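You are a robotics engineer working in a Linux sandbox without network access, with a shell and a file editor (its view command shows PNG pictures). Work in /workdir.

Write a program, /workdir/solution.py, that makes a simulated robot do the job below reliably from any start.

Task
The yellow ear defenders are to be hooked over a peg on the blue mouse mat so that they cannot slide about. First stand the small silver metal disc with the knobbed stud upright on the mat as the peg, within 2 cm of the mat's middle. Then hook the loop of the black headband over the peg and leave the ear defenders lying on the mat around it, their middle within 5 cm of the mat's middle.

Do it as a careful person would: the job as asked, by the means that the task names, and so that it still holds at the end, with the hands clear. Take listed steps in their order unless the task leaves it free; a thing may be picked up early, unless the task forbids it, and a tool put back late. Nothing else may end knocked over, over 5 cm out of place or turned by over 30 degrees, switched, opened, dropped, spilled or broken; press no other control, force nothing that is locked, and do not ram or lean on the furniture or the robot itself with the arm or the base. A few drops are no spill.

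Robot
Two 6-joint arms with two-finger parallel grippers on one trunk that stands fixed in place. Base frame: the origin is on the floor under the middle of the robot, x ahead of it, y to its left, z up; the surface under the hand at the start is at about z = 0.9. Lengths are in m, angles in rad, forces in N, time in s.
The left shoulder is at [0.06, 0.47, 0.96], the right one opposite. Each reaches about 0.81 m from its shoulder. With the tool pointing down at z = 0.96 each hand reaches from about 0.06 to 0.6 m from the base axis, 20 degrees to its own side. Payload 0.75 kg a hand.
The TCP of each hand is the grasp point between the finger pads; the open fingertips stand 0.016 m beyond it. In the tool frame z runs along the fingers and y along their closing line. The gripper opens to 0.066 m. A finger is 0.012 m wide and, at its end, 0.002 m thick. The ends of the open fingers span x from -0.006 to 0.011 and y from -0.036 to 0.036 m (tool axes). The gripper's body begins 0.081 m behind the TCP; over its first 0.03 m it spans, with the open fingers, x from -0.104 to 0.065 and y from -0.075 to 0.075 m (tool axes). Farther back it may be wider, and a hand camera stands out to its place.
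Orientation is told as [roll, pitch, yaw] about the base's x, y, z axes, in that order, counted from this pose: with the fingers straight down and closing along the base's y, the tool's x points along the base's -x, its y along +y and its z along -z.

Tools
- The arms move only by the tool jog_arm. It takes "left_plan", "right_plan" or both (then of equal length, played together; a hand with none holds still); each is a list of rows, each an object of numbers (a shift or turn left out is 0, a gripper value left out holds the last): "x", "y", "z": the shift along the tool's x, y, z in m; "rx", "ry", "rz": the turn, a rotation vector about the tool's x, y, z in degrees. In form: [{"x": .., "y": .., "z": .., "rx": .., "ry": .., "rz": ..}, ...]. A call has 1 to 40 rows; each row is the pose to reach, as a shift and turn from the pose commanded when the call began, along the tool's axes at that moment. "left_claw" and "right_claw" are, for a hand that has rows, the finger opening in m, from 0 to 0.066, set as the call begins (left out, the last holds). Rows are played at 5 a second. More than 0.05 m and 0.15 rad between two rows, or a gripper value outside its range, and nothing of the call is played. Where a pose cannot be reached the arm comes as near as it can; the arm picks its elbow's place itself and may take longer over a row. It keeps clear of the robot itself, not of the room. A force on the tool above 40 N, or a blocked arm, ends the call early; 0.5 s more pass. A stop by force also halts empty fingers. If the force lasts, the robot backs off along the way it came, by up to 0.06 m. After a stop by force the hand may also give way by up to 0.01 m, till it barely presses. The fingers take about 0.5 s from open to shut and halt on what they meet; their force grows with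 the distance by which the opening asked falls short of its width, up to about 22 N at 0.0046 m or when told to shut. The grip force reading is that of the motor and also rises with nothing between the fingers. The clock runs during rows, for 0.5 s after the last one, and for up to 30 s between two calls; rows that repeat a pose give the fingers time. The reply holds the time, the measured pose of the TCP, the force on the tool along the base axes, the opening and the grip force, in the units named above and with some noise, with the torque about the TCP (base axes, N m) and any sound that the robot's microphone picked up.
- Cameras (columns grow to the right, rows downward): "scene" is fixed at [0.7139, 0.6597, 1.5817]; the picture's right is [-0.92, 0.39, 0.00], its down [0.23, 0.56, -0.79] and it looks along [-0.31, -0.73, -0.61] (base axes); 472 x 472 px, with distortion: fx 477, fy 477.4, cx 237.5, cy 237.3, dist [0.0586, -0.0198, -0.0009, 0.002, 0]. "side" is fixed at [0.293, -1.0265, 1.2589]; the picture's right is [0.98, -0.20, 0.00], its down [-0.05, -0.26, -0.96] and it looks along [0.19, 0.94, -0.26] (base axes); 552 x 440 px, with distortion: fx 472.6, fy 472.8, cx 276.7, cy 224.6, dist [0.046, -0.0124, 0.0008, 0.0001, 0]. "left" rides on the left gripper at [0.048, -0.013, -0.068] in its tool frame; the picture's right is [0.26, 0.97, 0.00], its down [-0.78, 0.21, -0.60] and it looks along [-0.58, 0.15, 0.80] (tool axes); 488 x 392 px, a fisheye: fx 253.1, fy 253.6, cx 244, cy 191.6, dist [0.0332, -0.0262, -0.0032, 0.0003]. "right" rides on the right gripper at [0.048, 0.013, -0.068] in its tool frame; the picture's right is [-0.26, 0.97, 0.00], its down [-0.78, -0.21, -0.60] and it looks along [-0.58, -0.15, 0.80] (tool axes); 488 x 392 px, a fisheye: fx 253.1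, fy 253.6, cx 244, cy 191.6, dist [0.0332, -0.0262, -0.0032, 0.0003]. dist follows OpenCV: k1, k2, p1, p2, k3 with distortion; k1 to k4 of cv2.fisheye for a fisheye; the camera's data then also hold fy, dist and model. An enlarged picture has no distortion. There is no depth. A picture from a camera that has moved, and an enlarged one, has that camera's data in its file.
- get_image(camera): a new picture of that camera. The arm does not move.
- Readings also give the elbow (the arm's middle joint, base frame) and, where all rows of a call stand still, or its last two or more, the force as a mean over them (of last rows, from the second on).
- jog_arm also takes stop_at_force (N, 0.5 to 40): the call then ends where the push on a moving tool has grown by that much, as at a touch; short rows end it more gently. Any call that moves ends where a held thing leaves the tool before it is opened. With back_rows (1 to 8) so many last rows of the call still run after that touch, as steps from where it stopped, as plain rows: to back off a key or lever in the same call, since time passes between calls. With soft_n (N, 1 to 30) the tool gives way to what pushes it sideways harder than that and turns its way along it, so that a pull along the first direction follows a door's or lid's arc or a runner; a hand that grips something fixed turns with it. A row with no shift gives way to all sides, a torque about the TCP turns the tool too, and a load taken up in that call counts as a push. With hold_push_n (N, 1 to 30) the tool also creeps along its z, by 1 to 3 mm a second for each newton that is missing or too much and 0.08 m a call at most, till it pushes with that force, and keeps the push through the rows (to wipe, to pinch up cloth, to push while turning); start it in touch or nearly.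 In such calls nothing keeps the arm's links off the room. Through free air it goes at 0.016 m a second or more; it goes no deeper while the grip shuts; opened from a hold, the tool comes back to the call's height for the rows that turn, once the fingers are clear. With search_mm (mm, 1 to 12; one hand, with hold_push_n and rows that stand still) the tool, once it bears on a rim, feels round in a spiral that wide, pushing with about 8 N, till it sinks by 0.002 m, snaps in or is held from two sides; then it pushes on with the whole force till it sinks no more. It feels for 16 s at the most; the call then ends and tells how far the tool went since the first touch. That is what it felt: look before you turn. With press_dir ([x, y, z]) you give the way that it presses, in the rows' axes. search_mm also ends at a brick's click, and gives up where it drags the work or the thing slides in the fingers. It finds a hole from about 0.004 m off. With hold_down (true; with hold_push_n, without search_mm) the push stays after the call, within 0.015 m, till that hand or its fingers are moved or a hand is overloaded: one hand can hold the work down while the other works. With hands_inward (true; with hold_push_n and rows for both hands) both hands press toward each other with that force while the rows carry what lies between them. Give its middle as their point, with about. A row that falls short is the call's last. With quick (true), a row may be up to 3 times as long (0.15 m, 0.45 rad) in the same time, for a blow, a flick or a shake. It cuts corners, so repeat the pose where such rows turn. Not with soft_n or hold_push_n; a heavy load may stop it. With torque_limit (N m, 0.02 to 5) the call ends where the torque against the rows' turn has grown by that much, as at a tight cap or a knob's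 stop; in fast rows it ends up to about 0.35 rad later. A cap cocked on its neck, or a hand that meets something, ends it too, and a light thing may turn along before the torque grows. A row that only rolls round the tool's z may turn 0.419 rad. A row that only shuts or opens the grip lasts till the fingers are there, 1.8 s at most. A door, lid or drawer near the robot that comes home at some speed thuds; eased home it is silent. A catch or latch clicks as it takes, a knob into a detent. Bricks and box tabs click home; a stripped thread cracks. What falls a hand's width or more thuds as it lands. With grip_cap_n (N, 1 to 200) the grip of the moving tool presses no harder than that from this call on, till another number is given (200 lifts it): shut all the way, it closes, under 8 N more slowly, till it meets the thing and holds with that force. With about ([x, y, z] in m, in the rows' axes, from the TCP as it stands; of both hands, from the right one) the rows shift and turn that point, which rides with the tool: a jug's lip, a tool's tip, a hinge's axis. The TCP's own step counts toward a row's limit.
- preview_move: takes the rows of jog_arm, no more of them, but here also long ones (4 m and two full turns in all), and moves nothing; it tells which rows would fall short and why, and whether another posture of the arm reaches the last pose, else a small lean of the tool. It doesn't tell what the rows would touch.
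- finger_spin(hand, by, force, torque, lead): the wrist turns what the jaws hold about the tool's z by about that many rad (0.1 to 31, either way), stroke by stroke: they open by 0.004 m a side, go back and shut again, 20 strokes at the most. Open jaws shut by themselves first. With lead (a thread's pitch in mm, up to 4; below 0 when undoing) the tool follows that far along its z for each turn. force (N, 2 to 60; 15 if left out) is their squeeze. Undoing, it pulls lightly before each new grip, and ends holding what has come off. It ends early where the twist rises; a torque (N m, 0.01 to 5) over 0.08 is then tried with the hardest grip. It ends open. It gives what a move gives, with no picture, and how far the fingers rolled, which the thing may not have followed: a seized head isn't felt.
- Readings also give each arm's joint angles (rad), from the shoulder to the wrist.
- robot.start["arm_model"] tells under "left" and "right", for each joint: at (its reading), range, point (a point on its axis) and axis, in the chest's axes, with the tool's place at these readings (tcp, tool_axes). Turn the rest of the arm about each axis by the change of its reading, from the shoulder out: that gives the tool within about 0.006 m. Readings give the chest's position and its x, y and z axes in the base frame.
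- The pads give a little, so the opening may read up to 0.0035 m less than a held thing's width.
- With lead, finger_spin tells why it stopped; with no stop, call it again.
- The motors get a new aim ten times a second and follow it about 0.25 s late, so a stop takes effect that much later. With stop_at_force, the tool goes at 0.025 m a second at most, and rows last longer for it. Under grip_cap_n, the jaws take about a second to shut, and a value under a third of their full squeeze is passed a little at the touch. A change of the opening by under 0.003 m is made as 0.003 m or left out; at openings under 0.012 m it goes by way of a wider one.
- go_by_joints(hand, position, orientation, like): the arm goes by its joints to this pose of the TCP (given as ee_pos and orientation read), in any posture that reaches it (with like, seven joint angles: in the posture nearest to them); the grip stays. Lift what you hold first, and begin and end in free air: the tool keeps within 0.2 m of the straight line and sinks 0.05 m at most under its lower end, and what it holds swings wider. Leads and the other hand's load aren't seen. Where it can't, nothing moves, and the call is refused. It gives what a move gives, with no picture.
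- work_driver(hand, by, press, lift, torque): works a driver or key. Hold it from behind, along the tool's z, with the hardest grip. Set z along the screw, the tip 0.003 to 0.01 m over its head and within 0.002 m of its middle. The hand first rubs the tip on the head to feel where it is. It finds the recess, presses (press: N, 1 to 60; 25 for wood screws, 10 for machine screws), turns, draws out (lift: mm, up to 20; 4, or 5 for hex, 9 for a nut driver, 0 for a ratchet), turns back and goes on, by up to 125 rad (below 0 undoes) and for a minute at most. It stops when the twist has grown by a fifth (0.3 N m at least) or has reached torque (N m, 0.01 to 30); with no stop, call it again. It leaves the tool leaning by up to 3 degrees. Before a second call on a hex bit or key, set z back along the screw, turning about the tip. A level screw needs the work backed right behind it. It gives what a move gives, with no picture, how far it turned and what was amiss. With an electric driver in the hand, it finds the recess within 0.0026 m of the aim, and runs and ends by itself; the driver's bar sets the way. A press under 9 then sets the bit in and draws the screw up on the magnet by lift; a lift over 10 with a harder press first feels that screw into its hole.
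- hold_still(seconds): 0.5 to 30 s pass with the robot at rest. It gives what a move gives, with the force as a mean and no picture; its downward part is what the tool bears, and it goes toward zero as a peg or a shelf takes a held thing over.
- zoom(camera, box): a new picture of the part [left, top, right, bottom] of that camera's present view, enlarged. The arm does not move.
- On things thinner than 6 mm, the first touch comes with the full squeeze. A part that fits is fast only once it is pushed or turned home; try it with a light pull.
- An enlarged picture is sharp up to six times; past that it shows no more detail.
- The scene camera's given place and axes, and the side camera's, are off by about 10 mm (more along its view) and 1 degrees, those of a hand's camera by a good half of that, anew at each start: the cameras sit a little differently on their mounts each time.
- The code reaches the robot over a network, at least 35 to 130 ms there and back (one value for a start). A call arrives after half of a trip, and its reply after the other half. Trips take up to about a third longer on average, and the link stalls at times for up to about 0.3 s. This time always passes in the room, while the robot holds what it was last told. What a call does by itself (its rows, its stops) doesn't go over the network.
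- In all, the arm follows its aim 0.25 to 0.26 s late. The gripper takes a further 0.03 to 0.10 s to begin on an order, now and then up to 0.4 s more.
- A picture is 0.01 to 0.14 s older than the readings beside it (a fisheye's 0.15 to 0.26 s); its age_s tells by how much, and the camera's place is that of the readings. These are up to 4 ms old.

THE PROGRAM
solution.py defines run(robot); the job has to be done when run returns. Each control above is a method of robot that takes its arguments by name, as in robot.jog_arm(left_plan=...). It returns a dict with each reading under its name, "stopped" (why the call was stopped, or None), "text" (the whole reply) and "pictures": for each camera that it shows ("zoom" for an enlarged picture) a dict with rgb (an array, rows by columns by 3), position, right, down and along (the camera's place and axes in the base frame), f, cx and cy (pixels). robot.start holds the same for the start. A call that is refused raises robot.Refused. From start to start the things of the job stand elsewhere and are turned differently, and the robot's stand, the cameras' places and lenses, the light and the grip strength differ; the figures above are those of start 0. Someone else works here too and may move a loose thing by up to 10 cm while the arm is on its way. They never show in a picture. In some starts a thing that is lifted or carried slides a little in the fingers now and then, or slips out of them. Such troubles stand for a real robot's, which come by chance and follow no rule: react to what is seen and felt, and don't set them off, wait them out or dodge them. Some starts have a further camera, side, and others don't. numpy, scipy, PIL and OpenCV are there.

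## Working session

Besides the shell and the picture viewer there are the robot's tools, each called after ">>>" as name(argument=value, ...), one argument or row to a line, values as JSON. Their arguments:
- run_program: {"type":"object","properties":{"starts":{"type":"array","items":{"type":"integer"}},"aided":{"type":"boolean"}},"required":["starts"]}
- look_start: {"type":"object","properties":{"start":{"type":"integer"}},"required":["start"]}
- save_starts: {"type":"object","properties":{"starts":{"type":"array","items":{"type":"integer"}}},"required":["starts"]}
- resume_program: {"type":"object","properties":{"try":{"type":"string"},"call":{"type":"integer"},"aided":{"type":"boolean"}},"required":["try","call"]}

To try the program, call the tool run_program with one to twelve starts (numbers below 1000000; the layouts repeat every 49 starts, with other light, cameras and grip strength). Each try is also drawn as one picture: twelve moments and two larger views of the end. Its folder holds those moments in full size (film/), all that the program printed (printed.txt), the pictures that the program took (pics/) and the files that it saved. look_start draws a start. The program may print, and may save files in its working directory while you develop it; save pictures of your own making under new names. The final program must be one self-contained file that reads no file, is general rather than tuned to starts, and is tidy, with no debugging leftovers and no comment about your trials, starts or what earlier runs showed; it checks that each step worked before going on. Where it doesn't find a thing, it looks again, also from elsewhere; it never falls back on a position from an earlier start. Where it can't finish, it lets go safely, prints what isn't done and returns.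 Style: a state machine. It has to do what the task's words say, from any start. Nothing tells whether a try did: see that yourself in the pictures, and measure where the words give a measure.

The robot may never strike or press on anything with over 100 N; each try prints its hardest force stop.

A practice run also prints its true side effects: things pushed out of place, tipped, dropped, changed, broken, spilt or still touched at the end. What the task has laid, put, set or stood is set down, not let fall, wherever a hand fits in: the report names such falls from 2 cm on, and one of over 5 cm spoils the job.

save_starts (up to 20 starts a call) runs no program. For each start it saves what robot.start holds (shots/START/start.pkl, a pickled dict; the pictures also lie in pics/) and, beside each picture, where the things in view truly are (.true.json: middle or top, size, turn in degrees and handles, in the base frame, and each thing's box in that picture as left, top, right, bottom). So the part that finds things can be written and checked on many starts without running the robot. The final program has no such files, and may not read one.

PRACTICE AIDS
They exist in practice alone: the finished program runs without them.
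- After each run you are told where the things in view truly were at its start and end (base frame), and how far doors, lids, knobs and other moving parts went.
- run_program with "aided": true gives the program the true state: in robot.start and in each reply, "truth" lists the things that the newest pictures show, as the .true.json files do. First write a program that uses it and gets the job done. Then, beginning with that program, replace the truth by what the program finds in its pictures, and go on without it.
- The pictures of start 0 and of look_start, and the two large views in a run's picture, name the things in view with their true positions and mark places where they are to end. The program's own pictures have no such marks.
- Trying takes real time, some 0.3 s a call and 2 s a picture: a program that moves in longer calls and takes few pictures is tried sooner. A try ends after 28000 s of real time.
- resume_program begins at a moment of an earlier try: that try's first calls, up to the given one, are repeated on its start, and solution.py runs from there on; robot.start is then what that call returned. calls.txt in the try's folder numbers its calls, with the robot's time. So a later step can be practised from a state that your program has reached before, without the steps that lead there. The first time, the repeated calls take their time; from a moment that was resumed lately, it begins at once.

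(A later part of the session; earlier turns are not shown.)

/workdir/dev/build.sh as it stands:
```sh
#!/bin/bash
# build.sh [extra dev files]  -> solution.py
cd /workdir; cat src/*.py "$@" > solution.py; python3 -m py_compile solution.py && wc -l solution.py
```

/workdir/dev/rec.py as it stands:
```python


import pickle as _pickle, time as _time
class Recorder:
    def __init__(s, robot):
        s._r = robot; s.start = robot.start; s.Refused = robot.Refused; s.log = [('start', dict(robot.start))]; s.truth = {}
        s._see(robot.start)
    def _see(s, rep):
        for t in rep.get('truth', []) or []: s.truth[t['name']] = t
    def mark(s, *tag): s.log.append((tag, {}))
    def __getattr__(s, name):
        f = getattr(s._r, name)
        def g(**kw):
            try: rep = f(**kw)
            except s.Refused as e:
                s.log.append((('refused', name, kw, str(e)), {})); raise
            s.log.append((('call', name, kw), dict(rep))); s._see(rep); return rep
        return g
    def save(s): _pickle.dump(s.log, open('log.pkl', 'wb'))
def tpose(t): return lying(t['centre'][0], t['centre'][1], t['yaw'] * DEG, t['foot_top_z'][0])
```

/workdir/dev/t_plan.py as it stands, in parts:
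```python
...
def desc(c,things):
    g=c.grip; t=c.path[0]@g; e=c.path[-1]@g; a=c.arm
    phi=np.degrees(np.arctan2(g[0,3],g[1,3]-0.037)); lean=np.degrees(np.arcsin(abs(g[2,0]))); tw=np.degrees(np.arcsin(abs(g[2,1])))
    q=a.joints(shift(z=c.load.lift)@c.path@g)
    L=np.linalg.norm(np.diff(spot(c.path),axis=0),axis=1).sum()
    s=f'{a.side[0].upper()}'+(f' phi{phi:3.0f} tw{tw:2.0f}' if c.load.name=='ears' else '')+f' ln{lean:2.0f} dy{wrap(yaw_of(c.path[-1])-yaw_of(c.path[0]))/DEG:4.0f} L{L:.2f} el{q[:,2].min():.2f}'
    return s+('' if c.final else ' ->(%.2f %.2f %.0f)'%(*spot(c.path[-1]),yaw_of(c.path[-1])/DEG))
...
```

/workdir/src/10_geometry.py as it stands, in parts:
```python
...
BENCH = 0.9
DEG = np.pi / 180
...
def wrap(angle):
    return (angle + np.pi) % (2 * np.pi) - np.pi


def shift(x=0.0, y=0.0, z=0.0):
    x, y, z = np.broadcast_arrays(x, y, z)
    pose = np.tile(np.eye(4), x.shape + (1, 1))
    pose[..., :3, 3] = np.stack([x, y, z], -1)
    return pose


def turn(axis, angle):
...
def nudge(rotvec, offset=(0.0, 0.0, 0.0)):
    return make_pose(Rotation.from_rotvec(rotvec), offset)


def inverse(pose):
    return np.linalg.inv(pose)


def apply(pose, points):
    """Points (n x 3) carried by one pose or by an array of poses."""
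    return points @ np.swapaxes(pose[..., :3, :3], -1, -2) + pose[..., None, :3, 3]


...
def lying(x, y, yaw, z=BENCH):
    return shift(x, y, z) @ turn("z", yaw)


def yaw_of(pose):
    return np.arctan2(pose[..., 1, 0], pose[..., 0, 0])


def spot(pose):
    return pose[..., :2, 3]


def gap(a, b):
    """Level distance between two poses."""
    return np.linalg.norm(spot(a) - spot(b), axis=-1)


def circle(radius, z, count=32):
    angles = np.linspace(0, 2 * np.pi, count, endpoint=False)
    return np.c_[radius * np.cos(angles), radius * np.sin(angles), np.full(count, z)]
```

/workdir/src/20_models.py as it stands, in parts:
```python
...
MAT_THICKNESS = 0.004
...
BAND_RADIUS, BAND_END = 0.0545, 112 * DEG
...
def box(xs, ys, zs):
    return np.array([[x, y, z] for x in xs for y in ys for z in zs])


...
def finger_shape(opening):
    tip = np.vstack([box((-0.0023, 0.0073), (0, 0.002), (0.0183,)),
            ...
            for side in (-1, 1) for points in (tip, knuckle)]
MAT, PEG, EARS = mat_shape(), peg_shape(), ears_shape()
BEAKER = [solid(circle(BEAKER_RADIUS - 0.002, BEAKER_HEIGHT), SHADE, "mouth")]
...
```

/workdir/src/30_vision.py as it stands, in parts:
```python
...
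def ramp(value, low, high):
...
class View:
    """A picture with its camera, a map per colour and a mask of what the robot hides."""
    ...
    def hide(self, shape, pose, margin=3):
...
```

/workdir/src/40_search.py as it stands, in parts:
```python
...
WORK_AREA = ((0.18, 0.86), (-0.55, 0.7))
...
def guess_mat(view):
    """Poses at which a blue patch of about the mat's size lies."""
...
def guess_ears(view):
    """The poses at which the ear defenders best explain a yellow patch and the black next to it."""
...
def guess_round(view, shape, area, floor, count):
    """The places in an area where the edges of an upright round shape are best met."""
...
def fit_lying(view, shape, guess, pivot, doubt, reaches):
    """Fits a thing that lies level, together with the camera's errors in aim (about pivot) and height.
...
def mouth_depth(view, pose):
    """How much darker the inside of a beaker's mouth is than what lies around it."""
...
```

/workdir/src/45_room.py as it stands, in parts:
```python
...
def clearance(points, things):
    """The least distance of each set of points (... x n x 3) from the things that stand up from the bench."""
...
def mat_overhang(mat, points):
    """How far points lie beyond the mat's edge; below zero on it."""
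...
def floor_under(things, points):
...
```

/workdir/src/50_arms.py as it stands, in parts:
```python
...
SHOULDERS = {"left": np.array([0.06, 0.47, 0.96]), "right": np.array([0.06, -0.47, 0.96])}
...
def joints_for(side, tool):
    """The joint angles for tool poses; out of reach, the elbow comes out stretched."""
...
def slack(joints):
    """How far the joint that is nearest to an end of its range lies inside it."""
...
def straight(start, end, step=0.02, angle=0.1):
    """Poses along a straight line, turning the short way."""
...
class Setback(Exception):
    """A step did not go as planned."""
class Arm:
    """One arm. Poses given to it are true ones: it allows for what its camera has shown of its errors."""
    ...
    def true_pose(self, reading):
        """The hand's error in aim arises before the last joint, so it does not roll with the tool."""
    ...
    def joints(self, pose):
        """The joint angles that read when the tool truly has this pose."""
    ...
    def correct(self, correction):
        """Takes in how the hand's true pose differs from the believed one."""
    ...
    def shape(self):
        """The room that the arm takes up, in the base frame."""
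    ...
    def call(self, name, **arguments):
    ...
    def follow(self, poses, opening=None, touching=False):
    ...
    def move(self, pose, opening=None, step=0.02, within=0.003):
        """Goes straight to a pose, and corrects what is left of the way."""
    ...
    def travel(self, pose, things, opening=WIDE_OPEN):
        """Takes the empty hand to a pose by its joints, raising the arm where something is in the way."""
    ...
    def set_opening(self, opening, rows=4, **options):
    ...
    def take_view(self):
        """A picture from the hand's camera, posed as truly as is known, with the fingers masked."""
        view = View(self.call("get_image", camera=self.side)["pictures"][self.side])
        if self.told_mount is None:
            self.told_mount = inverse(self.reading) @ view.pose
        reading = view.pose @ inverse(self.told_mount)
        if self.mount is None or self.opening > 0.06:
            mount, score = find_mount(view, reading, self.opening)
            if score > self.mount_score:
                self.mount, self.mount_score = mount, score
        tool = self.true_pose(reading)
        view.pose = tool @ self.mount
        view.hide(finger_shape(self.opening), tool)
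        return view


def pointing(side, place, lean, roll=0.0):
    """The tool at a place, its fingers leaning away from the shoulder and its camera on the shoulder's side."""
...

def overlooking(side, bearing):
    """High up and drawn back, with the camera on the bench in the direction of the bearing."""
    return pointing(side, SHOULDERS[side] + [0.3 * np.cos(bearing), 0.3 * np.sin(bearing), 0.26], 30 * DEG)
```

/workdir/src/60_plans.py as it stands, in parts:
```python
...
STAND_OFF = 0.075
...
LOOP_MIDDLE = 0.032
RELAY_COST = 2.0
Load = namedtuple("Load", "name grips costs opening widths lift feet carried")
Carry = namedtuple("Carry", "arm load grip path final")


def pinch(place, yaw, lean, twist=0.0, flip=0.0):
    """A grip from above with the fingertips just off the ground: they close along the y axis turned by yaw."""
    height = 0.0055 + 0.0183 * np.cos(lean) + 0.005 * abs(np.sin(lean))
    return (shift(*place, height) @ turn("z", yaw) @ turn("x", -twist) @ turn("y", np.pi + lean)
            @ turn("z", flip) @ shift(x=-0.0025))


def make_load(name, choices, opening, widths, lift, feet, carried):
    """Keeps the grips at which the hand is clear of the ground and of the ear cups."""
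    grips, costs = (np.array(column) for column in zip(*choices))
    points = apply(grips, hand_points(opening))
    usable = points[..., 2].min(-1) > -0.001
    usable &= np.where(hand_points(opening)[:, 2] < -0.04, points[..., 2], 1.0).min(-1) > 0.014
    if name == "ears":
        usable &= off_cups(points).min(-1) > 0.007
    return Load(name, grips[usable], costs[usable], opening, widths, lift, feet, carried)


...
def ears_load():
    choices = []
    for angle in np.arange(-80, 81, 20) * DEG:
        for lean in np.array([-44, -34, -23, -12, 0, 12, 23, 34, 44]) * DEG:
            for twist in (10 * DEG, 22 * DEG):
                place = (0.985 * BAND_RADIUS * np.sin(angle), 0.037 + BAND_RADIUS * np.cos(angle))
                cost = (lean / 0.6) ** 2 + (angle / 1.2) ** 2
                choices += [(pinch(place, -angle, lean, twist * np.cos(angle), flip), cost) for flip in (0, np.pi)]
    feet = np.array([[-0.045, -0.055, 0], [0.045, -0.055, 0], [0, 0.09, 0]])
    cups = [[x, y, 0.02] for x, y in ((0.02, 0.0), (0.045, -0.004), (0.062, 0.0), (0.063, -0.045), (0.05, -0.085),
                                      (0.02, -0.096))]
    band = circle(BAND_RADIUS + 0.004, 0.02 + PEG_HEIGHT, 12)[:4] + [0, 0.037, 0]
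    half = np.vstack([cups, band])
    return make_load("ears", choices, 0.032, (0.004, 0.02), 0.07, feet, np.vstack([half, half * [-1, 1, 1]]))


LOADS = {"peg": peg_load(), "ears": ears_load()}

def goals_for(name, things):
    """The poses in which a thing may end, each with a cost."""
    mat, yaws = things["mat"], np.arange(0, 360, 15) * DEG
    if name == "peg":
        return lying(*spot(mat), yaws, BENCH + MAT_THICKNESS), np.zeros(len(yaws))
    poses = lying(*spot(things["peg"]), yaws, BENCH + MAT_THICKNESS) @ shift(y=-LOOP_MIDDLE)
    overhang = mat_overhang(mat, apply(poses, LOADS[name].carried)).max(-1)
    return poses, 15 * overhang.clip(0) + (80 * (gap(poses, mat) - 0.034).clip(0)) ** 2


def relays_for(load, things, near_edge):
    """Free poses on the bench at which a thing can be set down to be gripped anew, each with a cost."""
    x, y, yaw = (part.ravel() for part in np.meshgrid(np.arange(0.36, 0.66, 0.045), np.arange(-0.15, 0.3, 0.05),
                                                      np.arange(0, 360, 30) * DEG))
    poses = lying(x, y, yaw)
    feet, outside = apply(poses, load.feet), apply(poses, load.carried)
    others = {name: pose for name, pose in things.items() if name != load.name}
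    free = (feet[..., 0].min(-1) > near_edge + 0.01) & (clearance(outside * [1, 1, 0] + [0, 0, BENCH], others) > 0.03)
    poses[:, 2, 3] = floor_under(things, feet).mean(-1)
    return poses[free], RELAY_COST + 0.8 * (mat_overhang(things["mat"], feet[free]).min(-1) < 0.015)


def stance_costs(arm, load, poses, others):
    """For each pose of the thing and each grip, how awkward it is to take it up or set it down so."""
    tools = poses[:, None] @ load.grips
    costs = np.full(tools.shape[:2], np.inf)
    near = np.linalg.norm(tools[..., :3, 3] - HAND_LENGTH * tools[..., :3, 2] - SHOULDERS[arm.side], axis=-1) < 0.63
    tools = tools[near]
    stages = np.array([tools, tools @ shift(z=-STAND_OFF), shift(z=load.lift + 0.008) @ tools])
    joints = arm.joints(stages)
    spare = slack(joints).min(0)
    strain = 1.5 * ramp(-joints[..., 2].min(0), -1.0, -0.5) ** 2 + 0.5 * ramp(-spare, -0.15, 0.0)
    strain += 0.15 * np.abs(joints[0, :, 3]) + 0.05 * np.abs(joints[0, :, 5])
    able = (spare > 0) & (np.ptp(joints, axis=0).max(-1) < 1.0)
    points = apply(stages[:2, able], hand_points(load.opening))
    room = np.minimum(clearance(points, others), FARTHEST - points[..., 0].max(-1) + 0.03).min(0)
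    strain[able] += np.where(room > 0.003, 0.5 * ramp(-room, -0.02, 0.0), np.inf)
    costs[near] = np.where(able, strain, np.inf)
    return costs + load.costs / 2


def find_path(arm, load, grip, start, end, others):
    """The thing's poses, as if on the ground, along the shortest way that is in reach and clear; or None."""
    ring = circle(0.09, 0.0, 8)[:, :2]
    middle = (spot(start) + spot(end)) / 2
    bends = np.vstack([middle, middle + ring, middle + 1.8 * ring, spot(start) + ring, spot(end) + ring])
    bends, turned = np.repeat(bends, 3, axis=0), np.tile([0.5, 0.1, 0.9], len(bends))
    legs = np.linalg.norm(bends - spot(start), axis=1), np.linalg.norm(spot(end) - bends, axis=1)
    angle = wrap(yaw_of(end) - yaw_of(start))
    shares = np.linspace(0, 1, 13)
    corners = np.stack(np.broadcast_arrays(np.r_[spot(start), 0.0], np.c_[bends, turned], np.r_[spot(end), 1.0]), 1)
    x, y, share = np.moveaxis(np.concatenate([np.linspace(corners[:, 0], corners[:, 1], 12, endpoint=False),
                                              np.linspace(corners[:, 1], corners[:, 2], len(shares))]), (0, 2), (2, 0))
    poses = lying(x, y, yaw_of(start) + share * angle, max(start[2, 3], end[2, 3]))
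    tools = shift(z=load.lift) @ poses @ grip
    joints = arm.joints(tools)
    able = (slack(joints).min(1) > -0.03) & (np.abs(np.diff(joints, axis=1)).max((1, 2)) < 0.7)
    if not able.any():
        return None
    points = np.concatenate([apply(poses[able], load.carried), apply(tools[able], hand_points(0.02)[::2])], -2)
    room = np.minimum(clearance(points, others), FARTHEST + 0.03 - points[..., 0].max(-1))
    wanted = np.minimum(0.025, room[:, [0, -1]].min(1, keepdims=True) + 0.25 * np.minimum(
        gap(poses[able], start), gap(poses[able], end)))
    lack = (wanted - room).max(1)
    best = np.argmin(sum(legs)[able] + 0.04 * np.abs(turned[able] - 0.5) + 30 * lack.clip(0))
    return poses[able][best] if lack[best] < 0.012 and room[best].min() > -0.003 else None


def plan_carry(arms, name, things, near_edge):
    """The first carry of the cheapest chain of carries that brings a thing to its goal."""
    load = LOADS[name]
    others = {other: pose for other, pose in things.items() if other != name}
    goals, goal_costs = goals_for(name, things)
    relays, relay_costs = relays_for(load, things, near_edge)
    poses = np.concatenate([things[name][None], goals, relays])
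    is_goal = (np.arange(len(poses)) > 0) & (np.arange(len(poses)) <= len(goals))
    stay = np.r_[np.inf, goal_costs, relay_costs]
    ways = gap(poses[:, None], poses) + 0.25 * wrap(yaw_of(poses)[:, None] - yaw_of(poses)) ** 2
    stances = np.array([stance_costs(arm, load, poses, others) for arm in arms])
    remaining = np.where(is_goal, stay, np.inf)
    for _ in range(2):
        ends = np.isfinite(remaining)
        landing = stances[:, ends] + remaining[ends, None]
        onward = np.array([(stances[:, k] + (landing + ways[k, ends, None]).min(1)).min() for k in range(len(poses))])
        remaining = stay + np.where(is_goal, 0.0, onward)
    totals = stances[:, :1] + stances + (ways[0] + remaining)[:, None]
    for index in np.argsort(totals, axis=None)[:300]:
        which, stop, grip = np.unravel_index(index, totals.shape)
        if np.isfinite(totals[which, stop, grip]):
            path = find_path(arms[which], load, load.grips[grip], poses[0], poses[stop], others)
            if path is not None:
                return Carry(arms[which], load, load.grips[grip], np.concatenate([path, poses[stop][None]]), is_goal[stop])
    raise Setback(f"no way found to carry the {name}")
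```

```bash
cd /workdir; python3 - <<'E'
import re
p='src/60_plans.py'; s=open(p).read()
s=s.replace('''RELAY_COST = 2.0
''','''RELAY_COST = 2.0
CROSSING_PITCH = 13 * DEG
''')
s=s.replace('''    return make_load("ears", choices, 0.032, (0.004, 0.02), 0.07, feet,''','''    return make_load("ears", choices, 0.032, (0.004, 0.02), 0.03, feet,''')
s=s.replace('''def goals_for(name, things):''','''def aloft(load, poses, others):
    """How a thing is carried above poses on the ground: low, but near the peg with the headband tipped up."""
    raised = shift(z=load.lift) @ poses
    if "peg" not in others:
        return raised
    pitch = CROSSING_PITCH * ramp(-gap(poses @ shift(y=0.037), others["peg"]), -0.15, -0.1)
    return raised @ shift(y=-0.05) @ turn("x", pitch) @ shift(y=0.05)


def goals_for(name, things):''')
s=s.replace('''    tools = tools[near]
    stages = np.array([tools, tools @ shift(z=-STAND_OFF), shift(z=load.lift + 0.008) @ tools])''','''    lifted = shift(z=0.008) @ aloft(load, poses, others)[:, None] @ load.grips
    stages = np.array([tools[near], tools[near] @ shift(z=-STAND_OFF), lifted[near]])''')
s=s.replace('''    tools = shift(z=load.lift) @ poses @ grip
''','''    tools = aloft(load, poses, others) @ grip
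''')
s=s.replace('''    free = (feet[..., 0].min(-1) > near_edge + 0.01) & (clearance(outside * [1, 1, 0] + [0, 0, BENCH], others) > 0.03)
''','''    free = (feet[..., 0].min(-1) > near_edge + 0.01) & (y > things["mat"][1, 3])
    free &= clearance(outside * [1, 1, 0] + [0, 0, BENCH], others) > 0.03
''')
open(p,'w').write(s)
p='dev/t_plan.py'; s=open(p).read()
s=s.replace("q=a.joints(shift(z=c.load.lift)@c.path@g)","q=a.joints(aloft(c.load,c.path,{k:v for k,v in things.items() if k!=c.load.name})@g)")
open(p,'w').write(s)
E
export OMP_NUM_THREADS=1; (python3 dev/t_plan.py 0 20 > /tmp/a.txt &  python3 dev/t_plan.py 20 40 > /tmp/b.txt; wait); cat /tmp/a.txt /tmp/b.txt
```

```text
{'peg': 192, 'ears': 230}
 0b | R ln15 dy -13 L0.37 el1.10 | L phi 17 tw 9 ln12 dy  -7 L0.14 el0.99 ->(0.49 0.05 120) | R phi  3 tw22 ln 0 dy   0 L0.33 el1.01 4.9s
 1b | R ln15 dy  -6 L0.23 el1.19 | R phi -3 tw22 ln 0 dy -59 L0.32 el1.12 2.8s
 2b | R ln27 dy -18 L0.25 el1.10 | R phi-18 tw21 ln32 dy  29 L0.51 el0.53 4.1s
 3b | L ln27 dy -10 L0.28 el1.04 | L phi 17 tw21 ln11 dy  -3 L0.39 el0.96 4.3s
 4  | R ln15 dy -18 L0.29 el1.30 | L phi  3 tw10 ln 0 dy  45 L0.26 el1.08 ->(0.40 -0.05 60) | R phi-17 tw21 ln 0 dy  30 L0.38 el0.61 3.5s
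 5b | R ln27 dy -19 L0.31 el0.79 | L phi-42 tw 8 ln12 dy  24 L0.36 el1.02 ->(0.40 0.00 30) | R phi-37 tw17 ln22 dy -15 L0.41 el1.03 3.5s
 6b | R ln15 dy -13 L0.39 el0.76 | L phi -3 tw10 ln 0 dy  -6 L0.11 el1.13 ->(0.40 0.10 120) | R phi  3 tw22 ln 0 dy   0 L0.38 el0.99 4.1s
 7b | R ln 0 dy -12 L0.25 el1.08 | R phi -2 tw22 ln21 dy -42 L0.59 el0.62 2.5s
 8b | L ln27 dy  12 L0.13 el0.82 ->(0.49 0.00 -120) | R ln36 dy -15 L0.21 el1.00 | L phi-37 tw 8 ln23 dy  46 L0.29 el0.90 ->(0.49 0.05 30) | R phi-37 tw17 ln32 dy -45 L0.33 el0.75 1.6s
 9b | R ln 0 dy   2 L0.25 el1.08 | L phi 22 tw 9 ln 0 dy  55 L0.27 el1.11 ->(0.36 -0.05 30) | R phi-17 tw 9 ln12 dy  45 L0.39 el0.74 3.9s
10b | R ln15 dy -11 L0.31 el1.17 | R phi 37 tw17 ln32 dy -34 L0.31 el0.73 2.3s
11b | R ln36 dy  -7 L0.38 el0.99 | FAIL no way found to carry the ears 0.52 0.12 -90 4.8s
12b | R ln44 dy   8 L0.24 el0.88 | L phi -3 tw10 ln 0 dy -44 L0.21 el1.20 ->(0.40 0.10 120) | R phi  3 tw22 ln 0 dy -30 L0.26 el0.94 3.4s
13b | R ln27 dy  -9 L0.27 el1.03 | FAIL no way found to carry the ears 0.71 0.06 158 3.3s
14b | L ln27 dy  12 L0.19 el1.00 | L phi-17 tw 9 ln23 dy -38 L0.40 el0.95 3.7s
15b | R ln15 dy -18 L0.32 el1.14 | R phi -3 tw22 ln 0 dy -60 L0.35 el0.94 2.3s
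16b | R ln 0 dy   4 L0.16 el1.44 | R phi-37 tw17 ln32 dy -49 L0.44 el0.65 2.3s
17b | R ln27 dy -19 L0.30 el0.93 | FAIL no way found to carry the ears 0.63 0.18 -85 4.9s
18b | R ln 0 dy -13 L0.20 el1.68 | R phi 37 tw17 ln11 dy  20 L0.33 el0.91 3.4s
19b | R ln27 dy -17 L0.31 el1.09 | L phi -3 tw10 ln 0 dy -13 L0.13 el1.18 ->(0.45 0.05 90) | R phi  3 tw22 ln11 dy  30 L0.30 el0.68 3.4s
{'peg': 192, 'ears': 230}
20b | R ln15 dy -10 L0.22 el0.75 | L phi-22 tw 9 ln 0 dy  50 L0.24 el1.33 ->(0.36 0.00 60) | R phi  3 tw10 ln12 dy   0 L0.40 el0.85 4.9s
21b | R ln15 dy  -8 L0.29 el0.99 | L phi -3 tw10 ln 0 dy  22 L0.11 el1.20 ->(0.40 0.10 120) | R phi  3 tw22 ln 0 dy   0 L0.35 el0.88 3.9s
22b | R ln 0 dy   0 L0.30 el1.23 | R phi -3 tw22 ln 0 dy  28 L0.34 el1.01 4.4s
23b | R ln36 dy -32 L0.40 el0.91 | R phi -2 tw22 ln31 dy  43 L0.39 el0.50 3.9s
24b | R ln15 dy  -7 L0.30 el1.19 | R phi-57 tw11 ln23 dy -50 L0.45 el0.73 2.8s
25b | R ln27 dy -19 L0.32 el0.94 | R phi 18 tw21 ln32 dy -16 L0.31 el0.82 2.7s
26b | R ln15 dy  -7 L0.26 el1.10 | L phi  3 tw10 ln 0 dy  35 L0.19 el1.05 ->(0.36 -0.10 30) | R phi-17 tw 9 ln12 dy -15 L0.42 el1.10 2.6s
27  | R ln15 dy -19 L0.27 el0.86 | L phi 57 tw 5 ln12 dy -49 L0.12 el0.91 ->(0.45 0.10 180) | R phi -3 tw22 ln11 dy -15 L0.28 el0.93 1.8s
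28b | R ln36 dy -18 L0.31 el0.75 | L phi 17 tw 9 ln12 dy  22 L0.05 el0.89 ->(0.49 0.10 150) | R phi  2 tw22 ln31 dy  15 L0.38 el0.80 1.2s
29b | R ln15 dy -15 L0.19 el1.06 | L phi -3 tw10 ln 0 dy  33 L0.16 el1.00 ->(0.49 0.05 90) | R phi-17 tw21 ln11 dy -45 L0.41 el0.67 2.6s
30b | R ln27 dy -11 L0.24 el1.01 | L phi 22 tw 9 ln 0 dy  61 L0.32 el1.02 ->(0.36 -0.05 0) | R phi-37 tw 8 ln23 dy  15 L0.24 el1.10 2.7s
31b | R ln27 dy -15 L0.26 el1.11 | L phi-17 tw 9 ln23 dy  37 L0.32 el0.68 ->(0.40 -0.10 -30) | R phi-37 tw 8 ln23 dy  30 L0.21 el0.87 3.0s
32b | R ln27 dy  -8 L0.26 el1.02 | L phi -3 tw10 ln 0 dy  12 L0.15 el1.31 ->(0.40 0.10 90) | R phi  2 tw22 ln21 dy  30 L0.25 el0.58 2.2s
33b | R ln15 dy -10 L0.29 el0.78 | R phi 17 tw21 ln11 dy  -8 L0.33 el0.90 2.6s
34  | R ln44 dy -21 L0.27 el0.94 | FAIL no way found to carry the ears 0.62 0.19 -93 1.0s
35b | R ln36 dy -17 L0.29 el0.73 | FAIL no way found to carry the ears 0.65 0.19 -113 1.1s
36  | R ln27 dy -17 L0.30 el1.09 | L phi  3 tw10 ln 0 dy  74 L0.37 el1.21 ->(0.36 -0.05 60) | R phi  3 tw22 ln 0 dy  75 L0.28 el0.67 3.5s
37b | R ln27 dy -13 L0.30 el0.91 | L phi-37 tw 8 ln12 dy -27 L0.23 el0.89 ->(0.36 0.05 -90) | R phi 37 tw 8 ln23 dy -30 L0.25 el0.89 3.2s
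38b | R ln36 dy -25 L0.31 el0.86 | L phi -3 tw22 ln11 dy  -6 L0.22 el0.96 ->(0.54 0.00 90) | R phi  3 tw22 ln11 dy  15 L0.24 el0.57 1.3s
39b | R ln27 dy -14 L0.24 el1.00 | L phi  3 tw10 ln12 dy  44 L0.23 el1.10 ->(0.40 -0.05 0) | R phi-37 tw 8 ln23 dy -30 L0.29 el1.02 2.6s
```

```bash
cd /workdir; python3 - <<'E'
p='src/60_plans.py'; s=open(p).read()
a=s.index('def pinch('); b=s.index('def make_load(')
s=s[:a]+'''def pinch(place, yaw, lean, twist=0.0, flip=0.0):
    """A grip from above with the fingertips just off the ground: they close along the y axis turned by yaw."""
    tool = (shift(*place) @ turn("z", yaw) @ turn("x", -twist) @ turn("y", np.pi + lean) @ turn("z", flip)
            @ shift(-0.0025, 0, -0.006))
    tips = apply(tool, box((-0.0023, 0.0073), (-0.013, 0.013), (0.0183,)))
    return shift(z=0.0045 - tips[:, 2].min()) @ tool


'''+s[b:]
a=s.index('def goals_for('); b=s.index('def relays_for(')
s=s[:a]+'''def goal_place(name, things):
    return shift(*spot(things["mat" if name == "peg" else "peg"]), BENCH + MAT_THICKNESS)


def goals_for(name, things):
    """The poses in which a thing may end, each with a cost."""
    mat, poses = things["mat"], goal_place(name, things) @ turn("z", np.arange(0, 360, 15) * DEG)
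    if name == "peg":
        return poses, np.zeros(len(poses))
    poses = poses @ shift(y=-LOOP_MIDDLE)
    overhang = mat_overhang(mat, apply(poses, LOADS[name].carried)).max(-1)
    return poses, 15 * overhang.clip(0) + (80 * (gap(poses, mat) - 0.034).clip(0)) ** 2


def stands_free(load, poses, others, margin):
    """Whether the thing, set down in these poses, would be clear of the others."""
    return clearance(apply(poses, load.carried) * [1, 1, 0] + [0, 0, BENCH + 0.01], others) > margin


'''+s[b:]
s=s.replace('''    feet, outside = apply(poses, load.feet), apply(poses, load.carried)
''','''    feet = apply(poses, load.feet)
''')
s=s.replace('''    free &= clearance(outside * [1, 1, 0] + [0, 0, BENCH], others) > 0.03
''','''    free &= stands_free(load, poses, others, 0.03)
''')
s=s.replace('''def plan_carry(arms, name, things, near_edge):
    """The first carry of the cheapest chain of carries that brings a thing to its goal."""
''','''def bend(path, start, end):
    """The path stretched so that it begins and ends at slightly different poses."""
    errors = [np.r_[new[:3, 3] - old[:3, 3], wrap(yaw_of(new) - yaw_of(old))]
              for old, new in ((path[0], start), (path[-1], end))]
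    x, y, z, yaw = np.linspace(*errors, len(path)).T
    return shift(x, y, z) @ path @ turn("z", yaw)


def plan_carry(arms, name, things, near_edge, aside=False):
    """The first carry of the cheapest chain of carries that takes a thing to its goal, or aside; or None."""
''')
s=s.replace('''    poses = np.concatenate([things[name][None], goals, relays])
''','''    if aside:
        goals = relays[(gap(relays, things["mat"]) > 0.2) & (gap(relays, things["peg"]) > 0.2)]
        goal_costs = np.zeros(len(goals))
    poses = np.concatenate([things[name][None], goals, relays])
''')
s=s.replace('''np.concatenate([path, poses[stop][None]]), is_goal[stop])
    raise Setback(f"no way found to carry the {name}")''','''np.concatenate([path, poses[stop][None]]),
                             is_goal[stop] and not aside)
    return None''')
open(p,'w').write(s)

p='src/50_arms.py'; s=open(p).read()
s=s.replace('''        tool = self.true_pose(reading)
        view.pose = tool @ self.mount
        view.hide(finger_shape(self.opening), tool)
        return view
''','''        view.pose = self.true_pose(reading) @ self.mount
        view.hide(finger_shape(self.opening), self.true_pose(reading))
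        return view

    def tool_in(self, view):
        """Where the tool was when a picture was taken."""
        return view.pose @ inverse(self.mount)
''')
s=s.replace('''def overlooking(side, bearing):
    """High up and drawn back, with the camera on the bench in the direction of the bearing."""
    return pointing(side, SHOULDERS[side] + [0.3 * np.cos(bearing), 0.3 * np.sin(bearing), 0.26], 30 * DEG)''',
'''def overlooking(side, inward, lean):
    """High up and drawn back, swung inward by an angle, with the camera on the bench."""
    bearing = -np.sign(SHOULDERS[side][1]) * inward
    return pointing(side, SHOULDERS[side] + [0.3 * np.cos(bearing), 0.3 * np.sin(bearing), 0.22], lean)''')
open(p,'w').write(s)

p='src/10_geometry.py'; s=open(p).read()
s=s.replace('''def circle(radius''','''def tipped(pose):
    """The turn about a level axis that would stand a pose upright."""
    axis = np.cross(pose[:3, 2], [0, 0, 1])
    return axis * np.arccos(np.clip(pose[2, 2], -1, 1)) / (np.linalg.norm(axis) + 1e-12)


def turned_about(pivot, rotvec):
    return nudge(rotvec, pivot) @ shift(*-pivot)


def circle(radius''')
open(p,'w').write(s)
E
cat > src/70_scene.py <<'E'


# ---------------------------------------------------------------- what lies where

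SHAPES = {"mat": MAT, "ears": EARS, "peg": PEG, "beaker": BEAKER}
LEAST_SCORE = {"mat": 0.55, "peg": 0.55, "ears": 0.55, "beaker": 0.7}
LEAST_COUNT = {"mat": 40, "peg": 24, "ears": 50, "beaker": 20}
REACHES = (14, 10, 7, 5, 4, 3, 3)
Sighting = namedtuple("Sighting", "pose correction score merit")


def doubts(place, yaw, tilt, heading, height):
    return np.diag([place, place, yaw, tilt, tilt, heading, height]) ** 2


def masked(view, name, things):
    """The view with the things blanked that may stand in front of the named one."""
    view = copy.copy(view)
    view.hidden = view.hidden.copy()
    for other in {"mat": ("ears", "peg"), "peg": ("ears",), "beaker": ("ears",), "ears": ()}[name]:
        if other in things:
            view.hide(SHAPES[other], things[other], 2)
    return view


def guesses_for(view, name, things, area):
    if name == "mat":
        return guess_mat(view)
    if name == "ears":
        return guess_ears(view)
    yaw = yaw_of(things.get(name, shift()))
    return [pose @ turn("z", yaw) for pose in guess_round(view, SHAPES[name], area, lambda at: floor_under(things, at), 6)]


def sightings(view, name, guesses, pivot, doubt, reaches=REACHES):
    """The fits from these guesses that pass for the thing, the best first."""
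    found = []
    for guess in guesses:
        pose, correction, fit = fit_lying(view, SHAPES[name], guess, pivot, doubt, reaches)
        if fit.score > LEAST_SCORE[name] and fit.count >= LEAST_COUNT[name]:
            if name != "beaker" or mouth_depth(view, inverse(correction) @ pose) > 0.08:
                found.append(Sighting(pose, correction, fit.score, fit.score * fit.count ** 0.15))
    return sorted(found, key=lambda one: -one.merit)


def survey_view(view, tilt_doubt):
    """Searches a whole picture. The mat and the ear defenders also level the camera."""
    found, poses = {}, {}
    for name in SHAPES:
        large = name in ("mat", "ears")
        clear = masked(view, name, poses)
        doubt = doubts(0.03, 0.2, tilt_doubt, 0.002, 0.01) if large else doubts(0.01, 0.001, 0.002, 0.001, 0.003)
        seen = sightings(clear, name, guesses_for(clear, name, poses, WORK_AREA), view.pose[:3, 3], doubt,
                         REACHES if large else (3, 2, 2))
        if seen:
            found[name], poses[name] = seen[:3 if name == "peg" else 1], seen[0].pose
            if large:
                view.pose = seen[0].correction @ view.pose
                tilt_doubt = 0.005
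    return found


def most_agreed(seen):
    """The pose that the sightings from several pictures back best."""
    poses = np.array([one.pose for one in seen])
    weights = np.array([(one.score - 0.5) ** 2 for one in seen])
    return poses[np.argmax((gap(poses[:, None], poses) < 0.06) @ weights + 0.1 * weights)]


def viewing(arm, target, distance, roll=0.0):
    """A pose in reach from which the hand's camera has a target above the fingertips, as steeply as may be."""
    for lean in np.arange(0, 66, 5) * DEG:
        pose = pointing(arm.side, target, lean, roll) @ shift(x=0.32 * distance - 0.026, z=-distance)
        if slack(arm.joints(pose)) > 0.08:
            break
    return pose


class Scene:
    """The poses of the things, kept up to date from pictures."""

    def __init__(self):
        self.things = {}

    def without(self, name):
        return {other: pose for other, pose in self.things.items() if other != name}

    def sight(self, arm, view, names, search=True):
        """Finds things in a hand's picture, where they are believed to be or else around there.

        The first one that is found also shows the hand's errors. Gives the names of those found.
        """
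        found = []
        for name in names:
            clear, pivot = masked(view, name, self.things), arm.tool_in(view)[:3, 3]
            camera = (0.006, 0.0005, 0.002) if found else (arm.tilt_doubt, 0.005, 0.004)
            seen = sightings(clear, name, [self.things[name]], pivot, doubts(0.012, 0.06, *camera))
            if search and not (seen and seen[0].score > 0.75):
                guesses = guesses_for(clear, name, self.things, np.add.outer(spot(self.things[name]), [-0.14, 0.14]))
                seen += sightings(clear, name, guesses, pivot, doubts(0.02, 0.2, *camera))
            if seen:
                best = max(seen, key=lambda one: one.merit)
                self.things[name] = best.pose
                if not found:
                    arm.correct(best.correction)
                    arm.tilt_doubt = 0.025
                    view.pose = best.correction @ view.pose
                found.append(name)
        return found

    def sight_held(self, arm, view, name, grip):
        """Finds how a thing hangs in the fingers; its weight may have turned it about them."""
        tool = arm.tool_in(view)
        rigid = tool @ inverse(grip)
        axis = np.cross([0, 0, 1], rigid[:3, 3] - tool[:3, 3])
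        axis /= np.linalg.norm(axis) + 1e-9
        guesses = [turned_about(tool[:3, 3], axis * angle * DEG) @ rigid for angle in (-6, 0, 6, 13, 20)]
        seen = sightings(view, name, guesses, tool[:3, 3], doubts(0.005, 0.08, 0.1, 0.001, 0.005), (20,) + REACHES)
        self.things[name] = inverse(seen[0].correction) @ seen[0].pose if seen else rigid
        return bool(seen)
E
cat > src/80_job.py <<'E'


# ---------------------------------------------------------------- the job

PARKED = (5 * DEG, 15 * DEG)
# Where the hands look from, round by round: how far they are swung inward, and their lean.
OVERVIEWS = [(25 * DEG, 18 * DEG), (45 * DEG, 5 * DEG), (40 * DEG, 32 * DEG), (0.0, 25 * DEG), (20 * DEG, 0.0)]
MOVED = 0.025
MOST_SETBACKS, MOST_CARRIES = 14, 16
STEPS = {"peg": "stand the peg in the middle of the mat", "ears": "hook the ear defenders over the peg"}


class Job:
    """The state machine. Each state is a method that acts, checks the outcome and gives the next state."""

    def __init__(self, robot):
        self.robot = robot
        readings = dict(robot.start)
        self.arms = [Arm(robot, readings, side) for side in SHOULDERS]
        self.scene = Scene()
        self.things = self.scene.things
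        self.first_pictures = dict(robot.start["pictures"])
        self.near_edge = None
        self.rejected = []
        self.away = set()
        self.looked = set()
        self.undone = list(STEPS)
        self.name = self.carry = self.active = None
        self.holding = False
        self.sag = 0.0
        self.setbacks = self.carries = self.failed_returns = 0

    def run(self):
        state = self.survey
        while state is not None:
            try:
                state = state()
            except (Setback, self.robot.Refused) as trouble:
                print(f"{state.__name__}: {str(trouble)[:120]}")
                self.setbacks += 1
                state = self.recover if self.setbacks < MOST_SETBACKS + 4 else None
        for name in self.undone:
            print("not done:", STEPS[name])
        if not self.undone:
            print("done: the ear defenders lie on the mat, hooked over the peg")

    # ------------------------------------------------------------ helpers

    def park(self, arm):
        if arm not in self.away:
            arm.travel(overlooking(arm.side, *PARKED), self.things)
            self.away.add(arm)

    def use(self, arm):
        """Clears the way for one arm."""
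        for other in self.arms:
            if other is not arm:
                self.park(other)
        self.active = arm
        self.away.discard(arm)

    def fixed_views(self):
        """The fixed cameras' pictures, with the arms masked."""
        cameras = [name for name in self.robot.start["pictures"] if name not in SHOULDERS]
        views = [View(self.first_pictures.pop(name, None) or self.robot.get_image(camera=name)["pictures"][name])
                 for name in cameras]
        for view in views:
            for arm in self.arms:
                view.hide(arm.shape(), shift())
        return views

    def look_at(self, names, arms):
        """Looks from one place after another till one picture shows all the named things."""
        for distance, roll in ((0.2, 0.0), (0.26, 0.5), (0.16, -0.7)):
            for arm in arms:
                self.use(arm)
                for _ in range(3):
                    target = self.things[names[0]]
                    arm.travel(viewing(arm, target[:3, 3] + [0, 0, 0.02], distance, roll), self.things)
                    view = arm.take_view()
                    found = self.scene.sight(arm, view, names)
                    if gap(target, self.things[names[0]]) < 0.05:
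                        break
                if found == names:
                    return view
        for name in names:
            if name not in found:
                self.rejected.append((name, self.things.pop(name)))
        return None

    def arms_near(self, name):
        """The arms that can look at a thing, the nearer one first."""
        distances = {arm: np.linalg.norm(spot(self.things[name]) - SHOULDERS[arm.side][:2]) for arm in self.arms}
        return [arm for arm in sorted(self.arms, key=distances.get) if distances[arm] <= max(0.75, min(distances.values()))]

    def carried_tool(self, poses):
        carry = self.carry
        return shift(z=self.sag) @ aloft(carry.load, poses, self.scene.without(self.name)) @ carry.grip

    def check_hold(self):
        """Makes sure of the hold, and allows for how the thing now sits in the fingers. Gives the picture."""
        arm, load, grip = self.carry[:3]
        if not load.widths[0] < arm.opening < load.widths[1]:
            raise Setback(f"the {self.name} left the fingers")
        view = arm.take_view()
        self.scene.sight_held(arm, view, self.name, grip)
        hanging = grip @ inverse(arm.tool_in(view)) @ self.things[self.name]
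        level = turned_about(grip[:3, 3], tipped(hanging)) @ hanging
        self.sag = np.clip((apply(level, load.feet) - apply(hanging, load.feet))[:, 2].max() - 0.006, 0.0, 0.03)
        self.carry = self.carry._replace(grip=inverse(level) @ grip)
        return view

    def aim(self, view):
        """Brings the end of the path in line with where the picture shows the mat and the peg."""
        before = goal_place(self.name, self.things)
        self.scene.sight(self.carry.arm, view, ["mat"] if self.name == "peg" else ["mat", "peg"])
        now = goal_place(self.name, self.things)
        if gap(before, now) > MOVED or (self.name == "ears" and gap(self.things["peg"], self.things["mat"]) > 0.025):
            raise Setback("the goal has been moved")
        return now @ inverse(before)

    # ------------------------------------------------------------ states

    def survey(self):
        """Searches whole pictures, from more and more places, till each thing is found."""
        seen = {name: [] for name in SHAPES}
        for overview in OVERVIEWS:
            findings = [survey_view(view, 0.02) for view in self.fixed_views()]
            for found in findings:
                found.pop("beaker", None)
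            for arm in self.arms:
                arm.travel(overlooking(arm.side, *overview), self.things)
                self.away.discard(arm)
                findings.append(survey_view(arm.take_view(), arm.tilt_doubt))
            for found in findings:
                for name, ones in found.items():
                    seen[name] += [one for one in ones if not any(
                        name == other == "peg" and gap(one.pose, pose) < 0.04 for other, pose in self.rejected)]
            if all(seen[name] or name in self.things for name in ("mat", "ears", "peg")):
                break
        else:
            self.rejected.clear()
            raise Setback("not all things were found")
        self.things.update({name: most_agreed(ones) for name, ones in seen.items() if ones and name not in self.things})
        if self.near_edge is None:
            self.near_edge = min(apply(self.things[name], points)[:, 0].min() for name, points in (
                ("mat", MAT[0].points), ("peg", LOADS["peg"].feet), ("ears", LOADS["ears"].feet)))
        return self.inspect

    def inspect(self):
        """Looks at the mat, and tells from what lies on it which step is due."""
        things = self.things
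        names = ["mat"] + [name for name in ("ears", "peg") if gap(things[name], things["mat"]) < 0.12]
        if self.look_at(names, self.arms_near("mat")) is None:
            raise Setback("the mat, or what lay on it, was not seen")
        x, y = spot(inverse(things["ears"]) @ things["peg"])
        hooked = y > 0.005 and np.hypot(x, y - 0.037) < BAND_RADIUS - 0.02
        if gap(things["peg"], things["mat"]) > (0.018 if hooked else 0.011):
            self.undone = ["peg", "ears"]
        else:
            self.undone = [] if hooked and gap(things["ears"], things["mat"]) < 0.046 else ["ears"]
        if not self.undone or self.carries >= MOST_CARRIES:
            return self.finish
        self.name, self.carry = self.undone[0], None
        self.looked.clear()
        return self.locate

    def locate(self):
        """Looks closely at the thing to be carried, and at what stands next to it."""
        arms = [self.carry.arm] if self.carry else self.arms_near(self.name)
        view = self.look_at([self.name], arms)
        if view is None:
            raise Setback(f"the {self.name} was not seen")
        self.scene.sight(self.active, view, [self.name] + [name for name in ("ears", "beaker") if name != self.name
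                                                           and name in self.things and gap(self.things[name], self.things[self.name]) < 0.3])
        self.looked.add(self.active)
        return self.plan

    def plan(self):
        """Picks the arm, the grip and the way. Where the ear defenders block the peg, they are put aside."""
        self.carry = plan_carry(self.arms, self.name, self.things, self.near_edge, self.name != self.undone[0])
        if self.carry is None and self.name == "peg":
            self.name = "ears"
            self.looked.clear()
            return self.locate
        if self.carry is None:
            raise Setback("no way was found to carry the ear defenders")
        return self.approach if self.carry.arm in self.looked else self.locate

    def approach(self):
        """Brings the open fingers around the thing, looking again at each stage."""
        arm, load, grip, path, _ = self.carry
        self.use(arm)
        arm.travel(self.things[self.name] @ grip @ shift(z=-STAND_OFF), self.things, load.opening)
        for back in (0.03, 0.0, 0.0):
            if not self.scene.sight(arm, arm.take_view(), [self.name], search=back > 0):
                raise Setback(f"the {self.name} was lost from sight")
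            thing = self.things[self.name]
            if gap(thing, path[0]) > MOVED or abs(wrap(yaw_of(thing) - yaw_of(path[0]))) > 0.2:
                raise Setback(f"the {self.name} has been moved")
            if np.linalg.norm((thing @ grip - arm.pose)[:3, 3]) > 0.003:
                arm.move(thing @ grip @ shift(z=-back), step=0.012)
        self.carry = self.carry._replace(path=bend(path, self.things[self.name], path[-1]))
        return self.pick_up

    def pick_up(self):
        arm = self.carry.arm
        self.carries += 1
        self.holding, self.sag, self.failed_returns = True, 0.0, 0
        arm.set_opening(0.0)
        if not self.carry.load.widths[0] < arm.opening < self.carry.load.widths[1]:
            raise Setback(f"the fingers missed the {self.name}")
        arm.move(self.carried_tool(self.carry.path[0]), step=0.008, within=0.005)
        self.check_hold()
        return self.convey

    def convey(self):
        """Carries the thing along its path. It stops to look just before the headband crosses the peg, and at the end."""
        arm, load, _, path, final = self.carry
        free = stands_free(load, path, self.scene.without(self.name), 0.02)
        stops = [len(path) - 1]
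        if final and free.any() and not free[-1]:
            stops.insert(0, np.flatnonzero(free)[-1])
        first = 0
        for stop in stops:
            tools = self.carried_tool(path[first:stop + 1])
            arm.follow(np.concatenate([straight(arm.pose, tools[0]), tools[1:]]))
            view = self.check_hold()
            if final:
                path[stop:] = self.aim(view) @ path[stop:]
            first = stop
        return self.set_down

    def set_down(self):
        """Lowers the thing till it bears on the ground."""
        arm, load, grip, path, _ = self.carry
        arm.move(self.carried_tool(path[-1]), step=0.01)
        arm.move(shift(z=0.008 + self.sag) @ path[-1] @ grip, step=0.008)
        arm.follow(straight(arm.pose, shift(z=-0.002) @ path[-1] @ grip, 0.005), touching=True)
        if arm.pose[2, 3] - (path[-1] @ grip)[2, 3] > 0.012:
            raise Setback(f"the {self.name} did not come down")
        return self.let_go

    def let_go(self):
        """Opens the fingers and draws them straight back."""
        arm, load, grip, _, final = self.carry
        pose = arm.pose @ inverse(grip)
        self.things[self.name] = lying(*spot(pose), yaw_of(pose), floor_under(self.things, apply(pose, load.feet)).mean())
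        self.holding = False
        arm.set_opening(load.opening)
        self.withdraw()
        self.carry = None
        self.looked.clear()
        return self.locate if not final and self.name == self.undone[0] else self.inspect

    def withdraw(self):
        arm = self.active
        if arm is not None and arm.pose[2, 3] < BENCH + 0.075:
            arm.follow(straight(arm.pose, arm.pose @ shift(z=-STAND_OFF), 0.012))

    def recover(self):
        """After a setback: takes a held thing back to a free place, clears the hand and looks anew."""
        if self.holding:
            arm, load, grip, path, _ = self.carry
            arm.call("hold_still", seconds=0.5)
            self.failed_returns += 1
            if not load.widths[0] < arm.opening < load.widths[1] or self.failed_returns > 3:
                self.carry = self.carry._replace(final=True)
                return self.let_go
            here = np.argmin(gap(path @ grip, arm.pose))
            free = stands_free(load, path[:here + 1], self.scene.without(self.name), 0.015)
            back = np.flatnonzero(np.r_[True, free[1:]])[-1] if self.failed_returns < 3 else here
            self.carry = self.carry._replace(path=path[back:here + 1][::-1].copy(), final=False)
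            return self.convey if back < here else self.set_down
        self.withdraw()
        if self.setbacks >= MOST_SETBACKS:
            return self.finish
        return self.inspect if {"mat", "ears", "peg"} <= self.things.keys() else self.survey

    def finish(self):
        """Takes both hands clear."""
        for arm in self.arms:
            self.park(arm)
        return None


def run(robot):
    Job(robot).run()
E
cat > dev/log.py <<'E'


_NM = {'mat': 'mouse mat', 'ears': 'ear defenders', 'peg': 'pull-off dolly', 'beaker': 'gravel cup'}
def run(robot):
    r = Recorder(robot); job = Job(r); sc = job.scene
    def wrapm(name):
        f = getattr(job, name)
        def g(*a, **k):
            c = job.carry
            r.mark('state', name, job.name, {n: p.copy() for n, p in job.things.items()}, None if c is None else (c.arm.side, c.grip.copy(), c.path.copy(), c.final), job.sag, _time.process_time())
            return f(*a, **k)
        g.__name__ = name; setattr(job, name, g)
    for n in 'survey inspect locate plan approach pick_up convey set_down let_go recover finish'.split(): wrapm(n)
    f1, f2 = sc.sight, sc.sight_held
    def sight(arm, view, names, search=True):
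        before = ({n: p.copy() for n, p in sc.things.items()}, view.pose.copy(), arm.tilt_doubt)
        out = f1(arm, view, names, search)
        r.mark('sight', arm.side, list(names), list(out), {n: p.copy() for n, p in sc.things.items()}, view.pose.copy(), arm.mount.copy(), before, search, arm.tilt.copy(), arm.rise); return out
    def held(arm, view, name, grip):
        out = f2(arm, view, name, grip)
        r.mark('held', arm.side, name, out, sc.things[name].copy(), view.pose.copy(), arm.mount.copy(), grip.copy()); return out
    sc.sight, sc.sight_held = sight, held
    try: job.run()
    finally: r.save()
E
dev/build.sh dev/rec.py dev/log.py; cat > /tmp/t.py <<'E'
import sys; sys.path.insert(0,'/workdir/dev')
from common import *
for ov in OVERVIEWS+[PARKED]:
    for s in SHOULDERS:
        q=joints_for(s,overlooking(s,*ov)); print(np.array(ov)/DEG,s,q,slack(q))
print({k:len(v.grips) for k,v in LOADS.items()})
E
python3 /tmp/t.py
```

```text
1415 solution.py
[25. 18.] left [-0.44 -0.33  1.54 -0.    1.62  0.  ] 0.4577319433013316
[25. 18.] right [ 0.44 -0.33  1.54  0.    1.62 -0.  ] 0.4577319433013316
[45.  5.] left [-0.79 -0.18  1.36  0.    1.87  0.  ] 0.20871356335232427
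[45.  5.] right [ 0.79 -0.18  1.36 -0.    1.87 -0.  ] 0.20871356335232427
[40. 32.] left [-0.7  -0.49  1.73  0.    1.34  0.  ] 0.7062482482486854
[40. 32.] right [ 0.7  -0.49  1.73 -0.    1.34 -0.  ] 0.7062482482486854
[ 0. 25.] left [ 0.   -0.41  1.64  0.    1.48  0.  ] 0.5960964578313777
[ 0. 25.] right [ 0.   -0.41  1.64  0.    1.48  0.  ] 0.5960964578313777
[20.  0.] left [-0.35 -0.12  1.3  -0.    1.96 -0.  ] 0.11574034824764912
[20.  0.] right [ 0.35 -0.12  1.3   0.    1.96  0.  ] 0.11574034824764912
[ 5. 15.] left [-0.09 -0.3   1.5  -0.    1.68  0.  ] 0.3993540069760888
[ 5. 15.] right [ 0.09 -0.3   1.5   0.    1.68 -0.  ] 0.3993540069760888
{'peg': 192, 'ears': 234}
```

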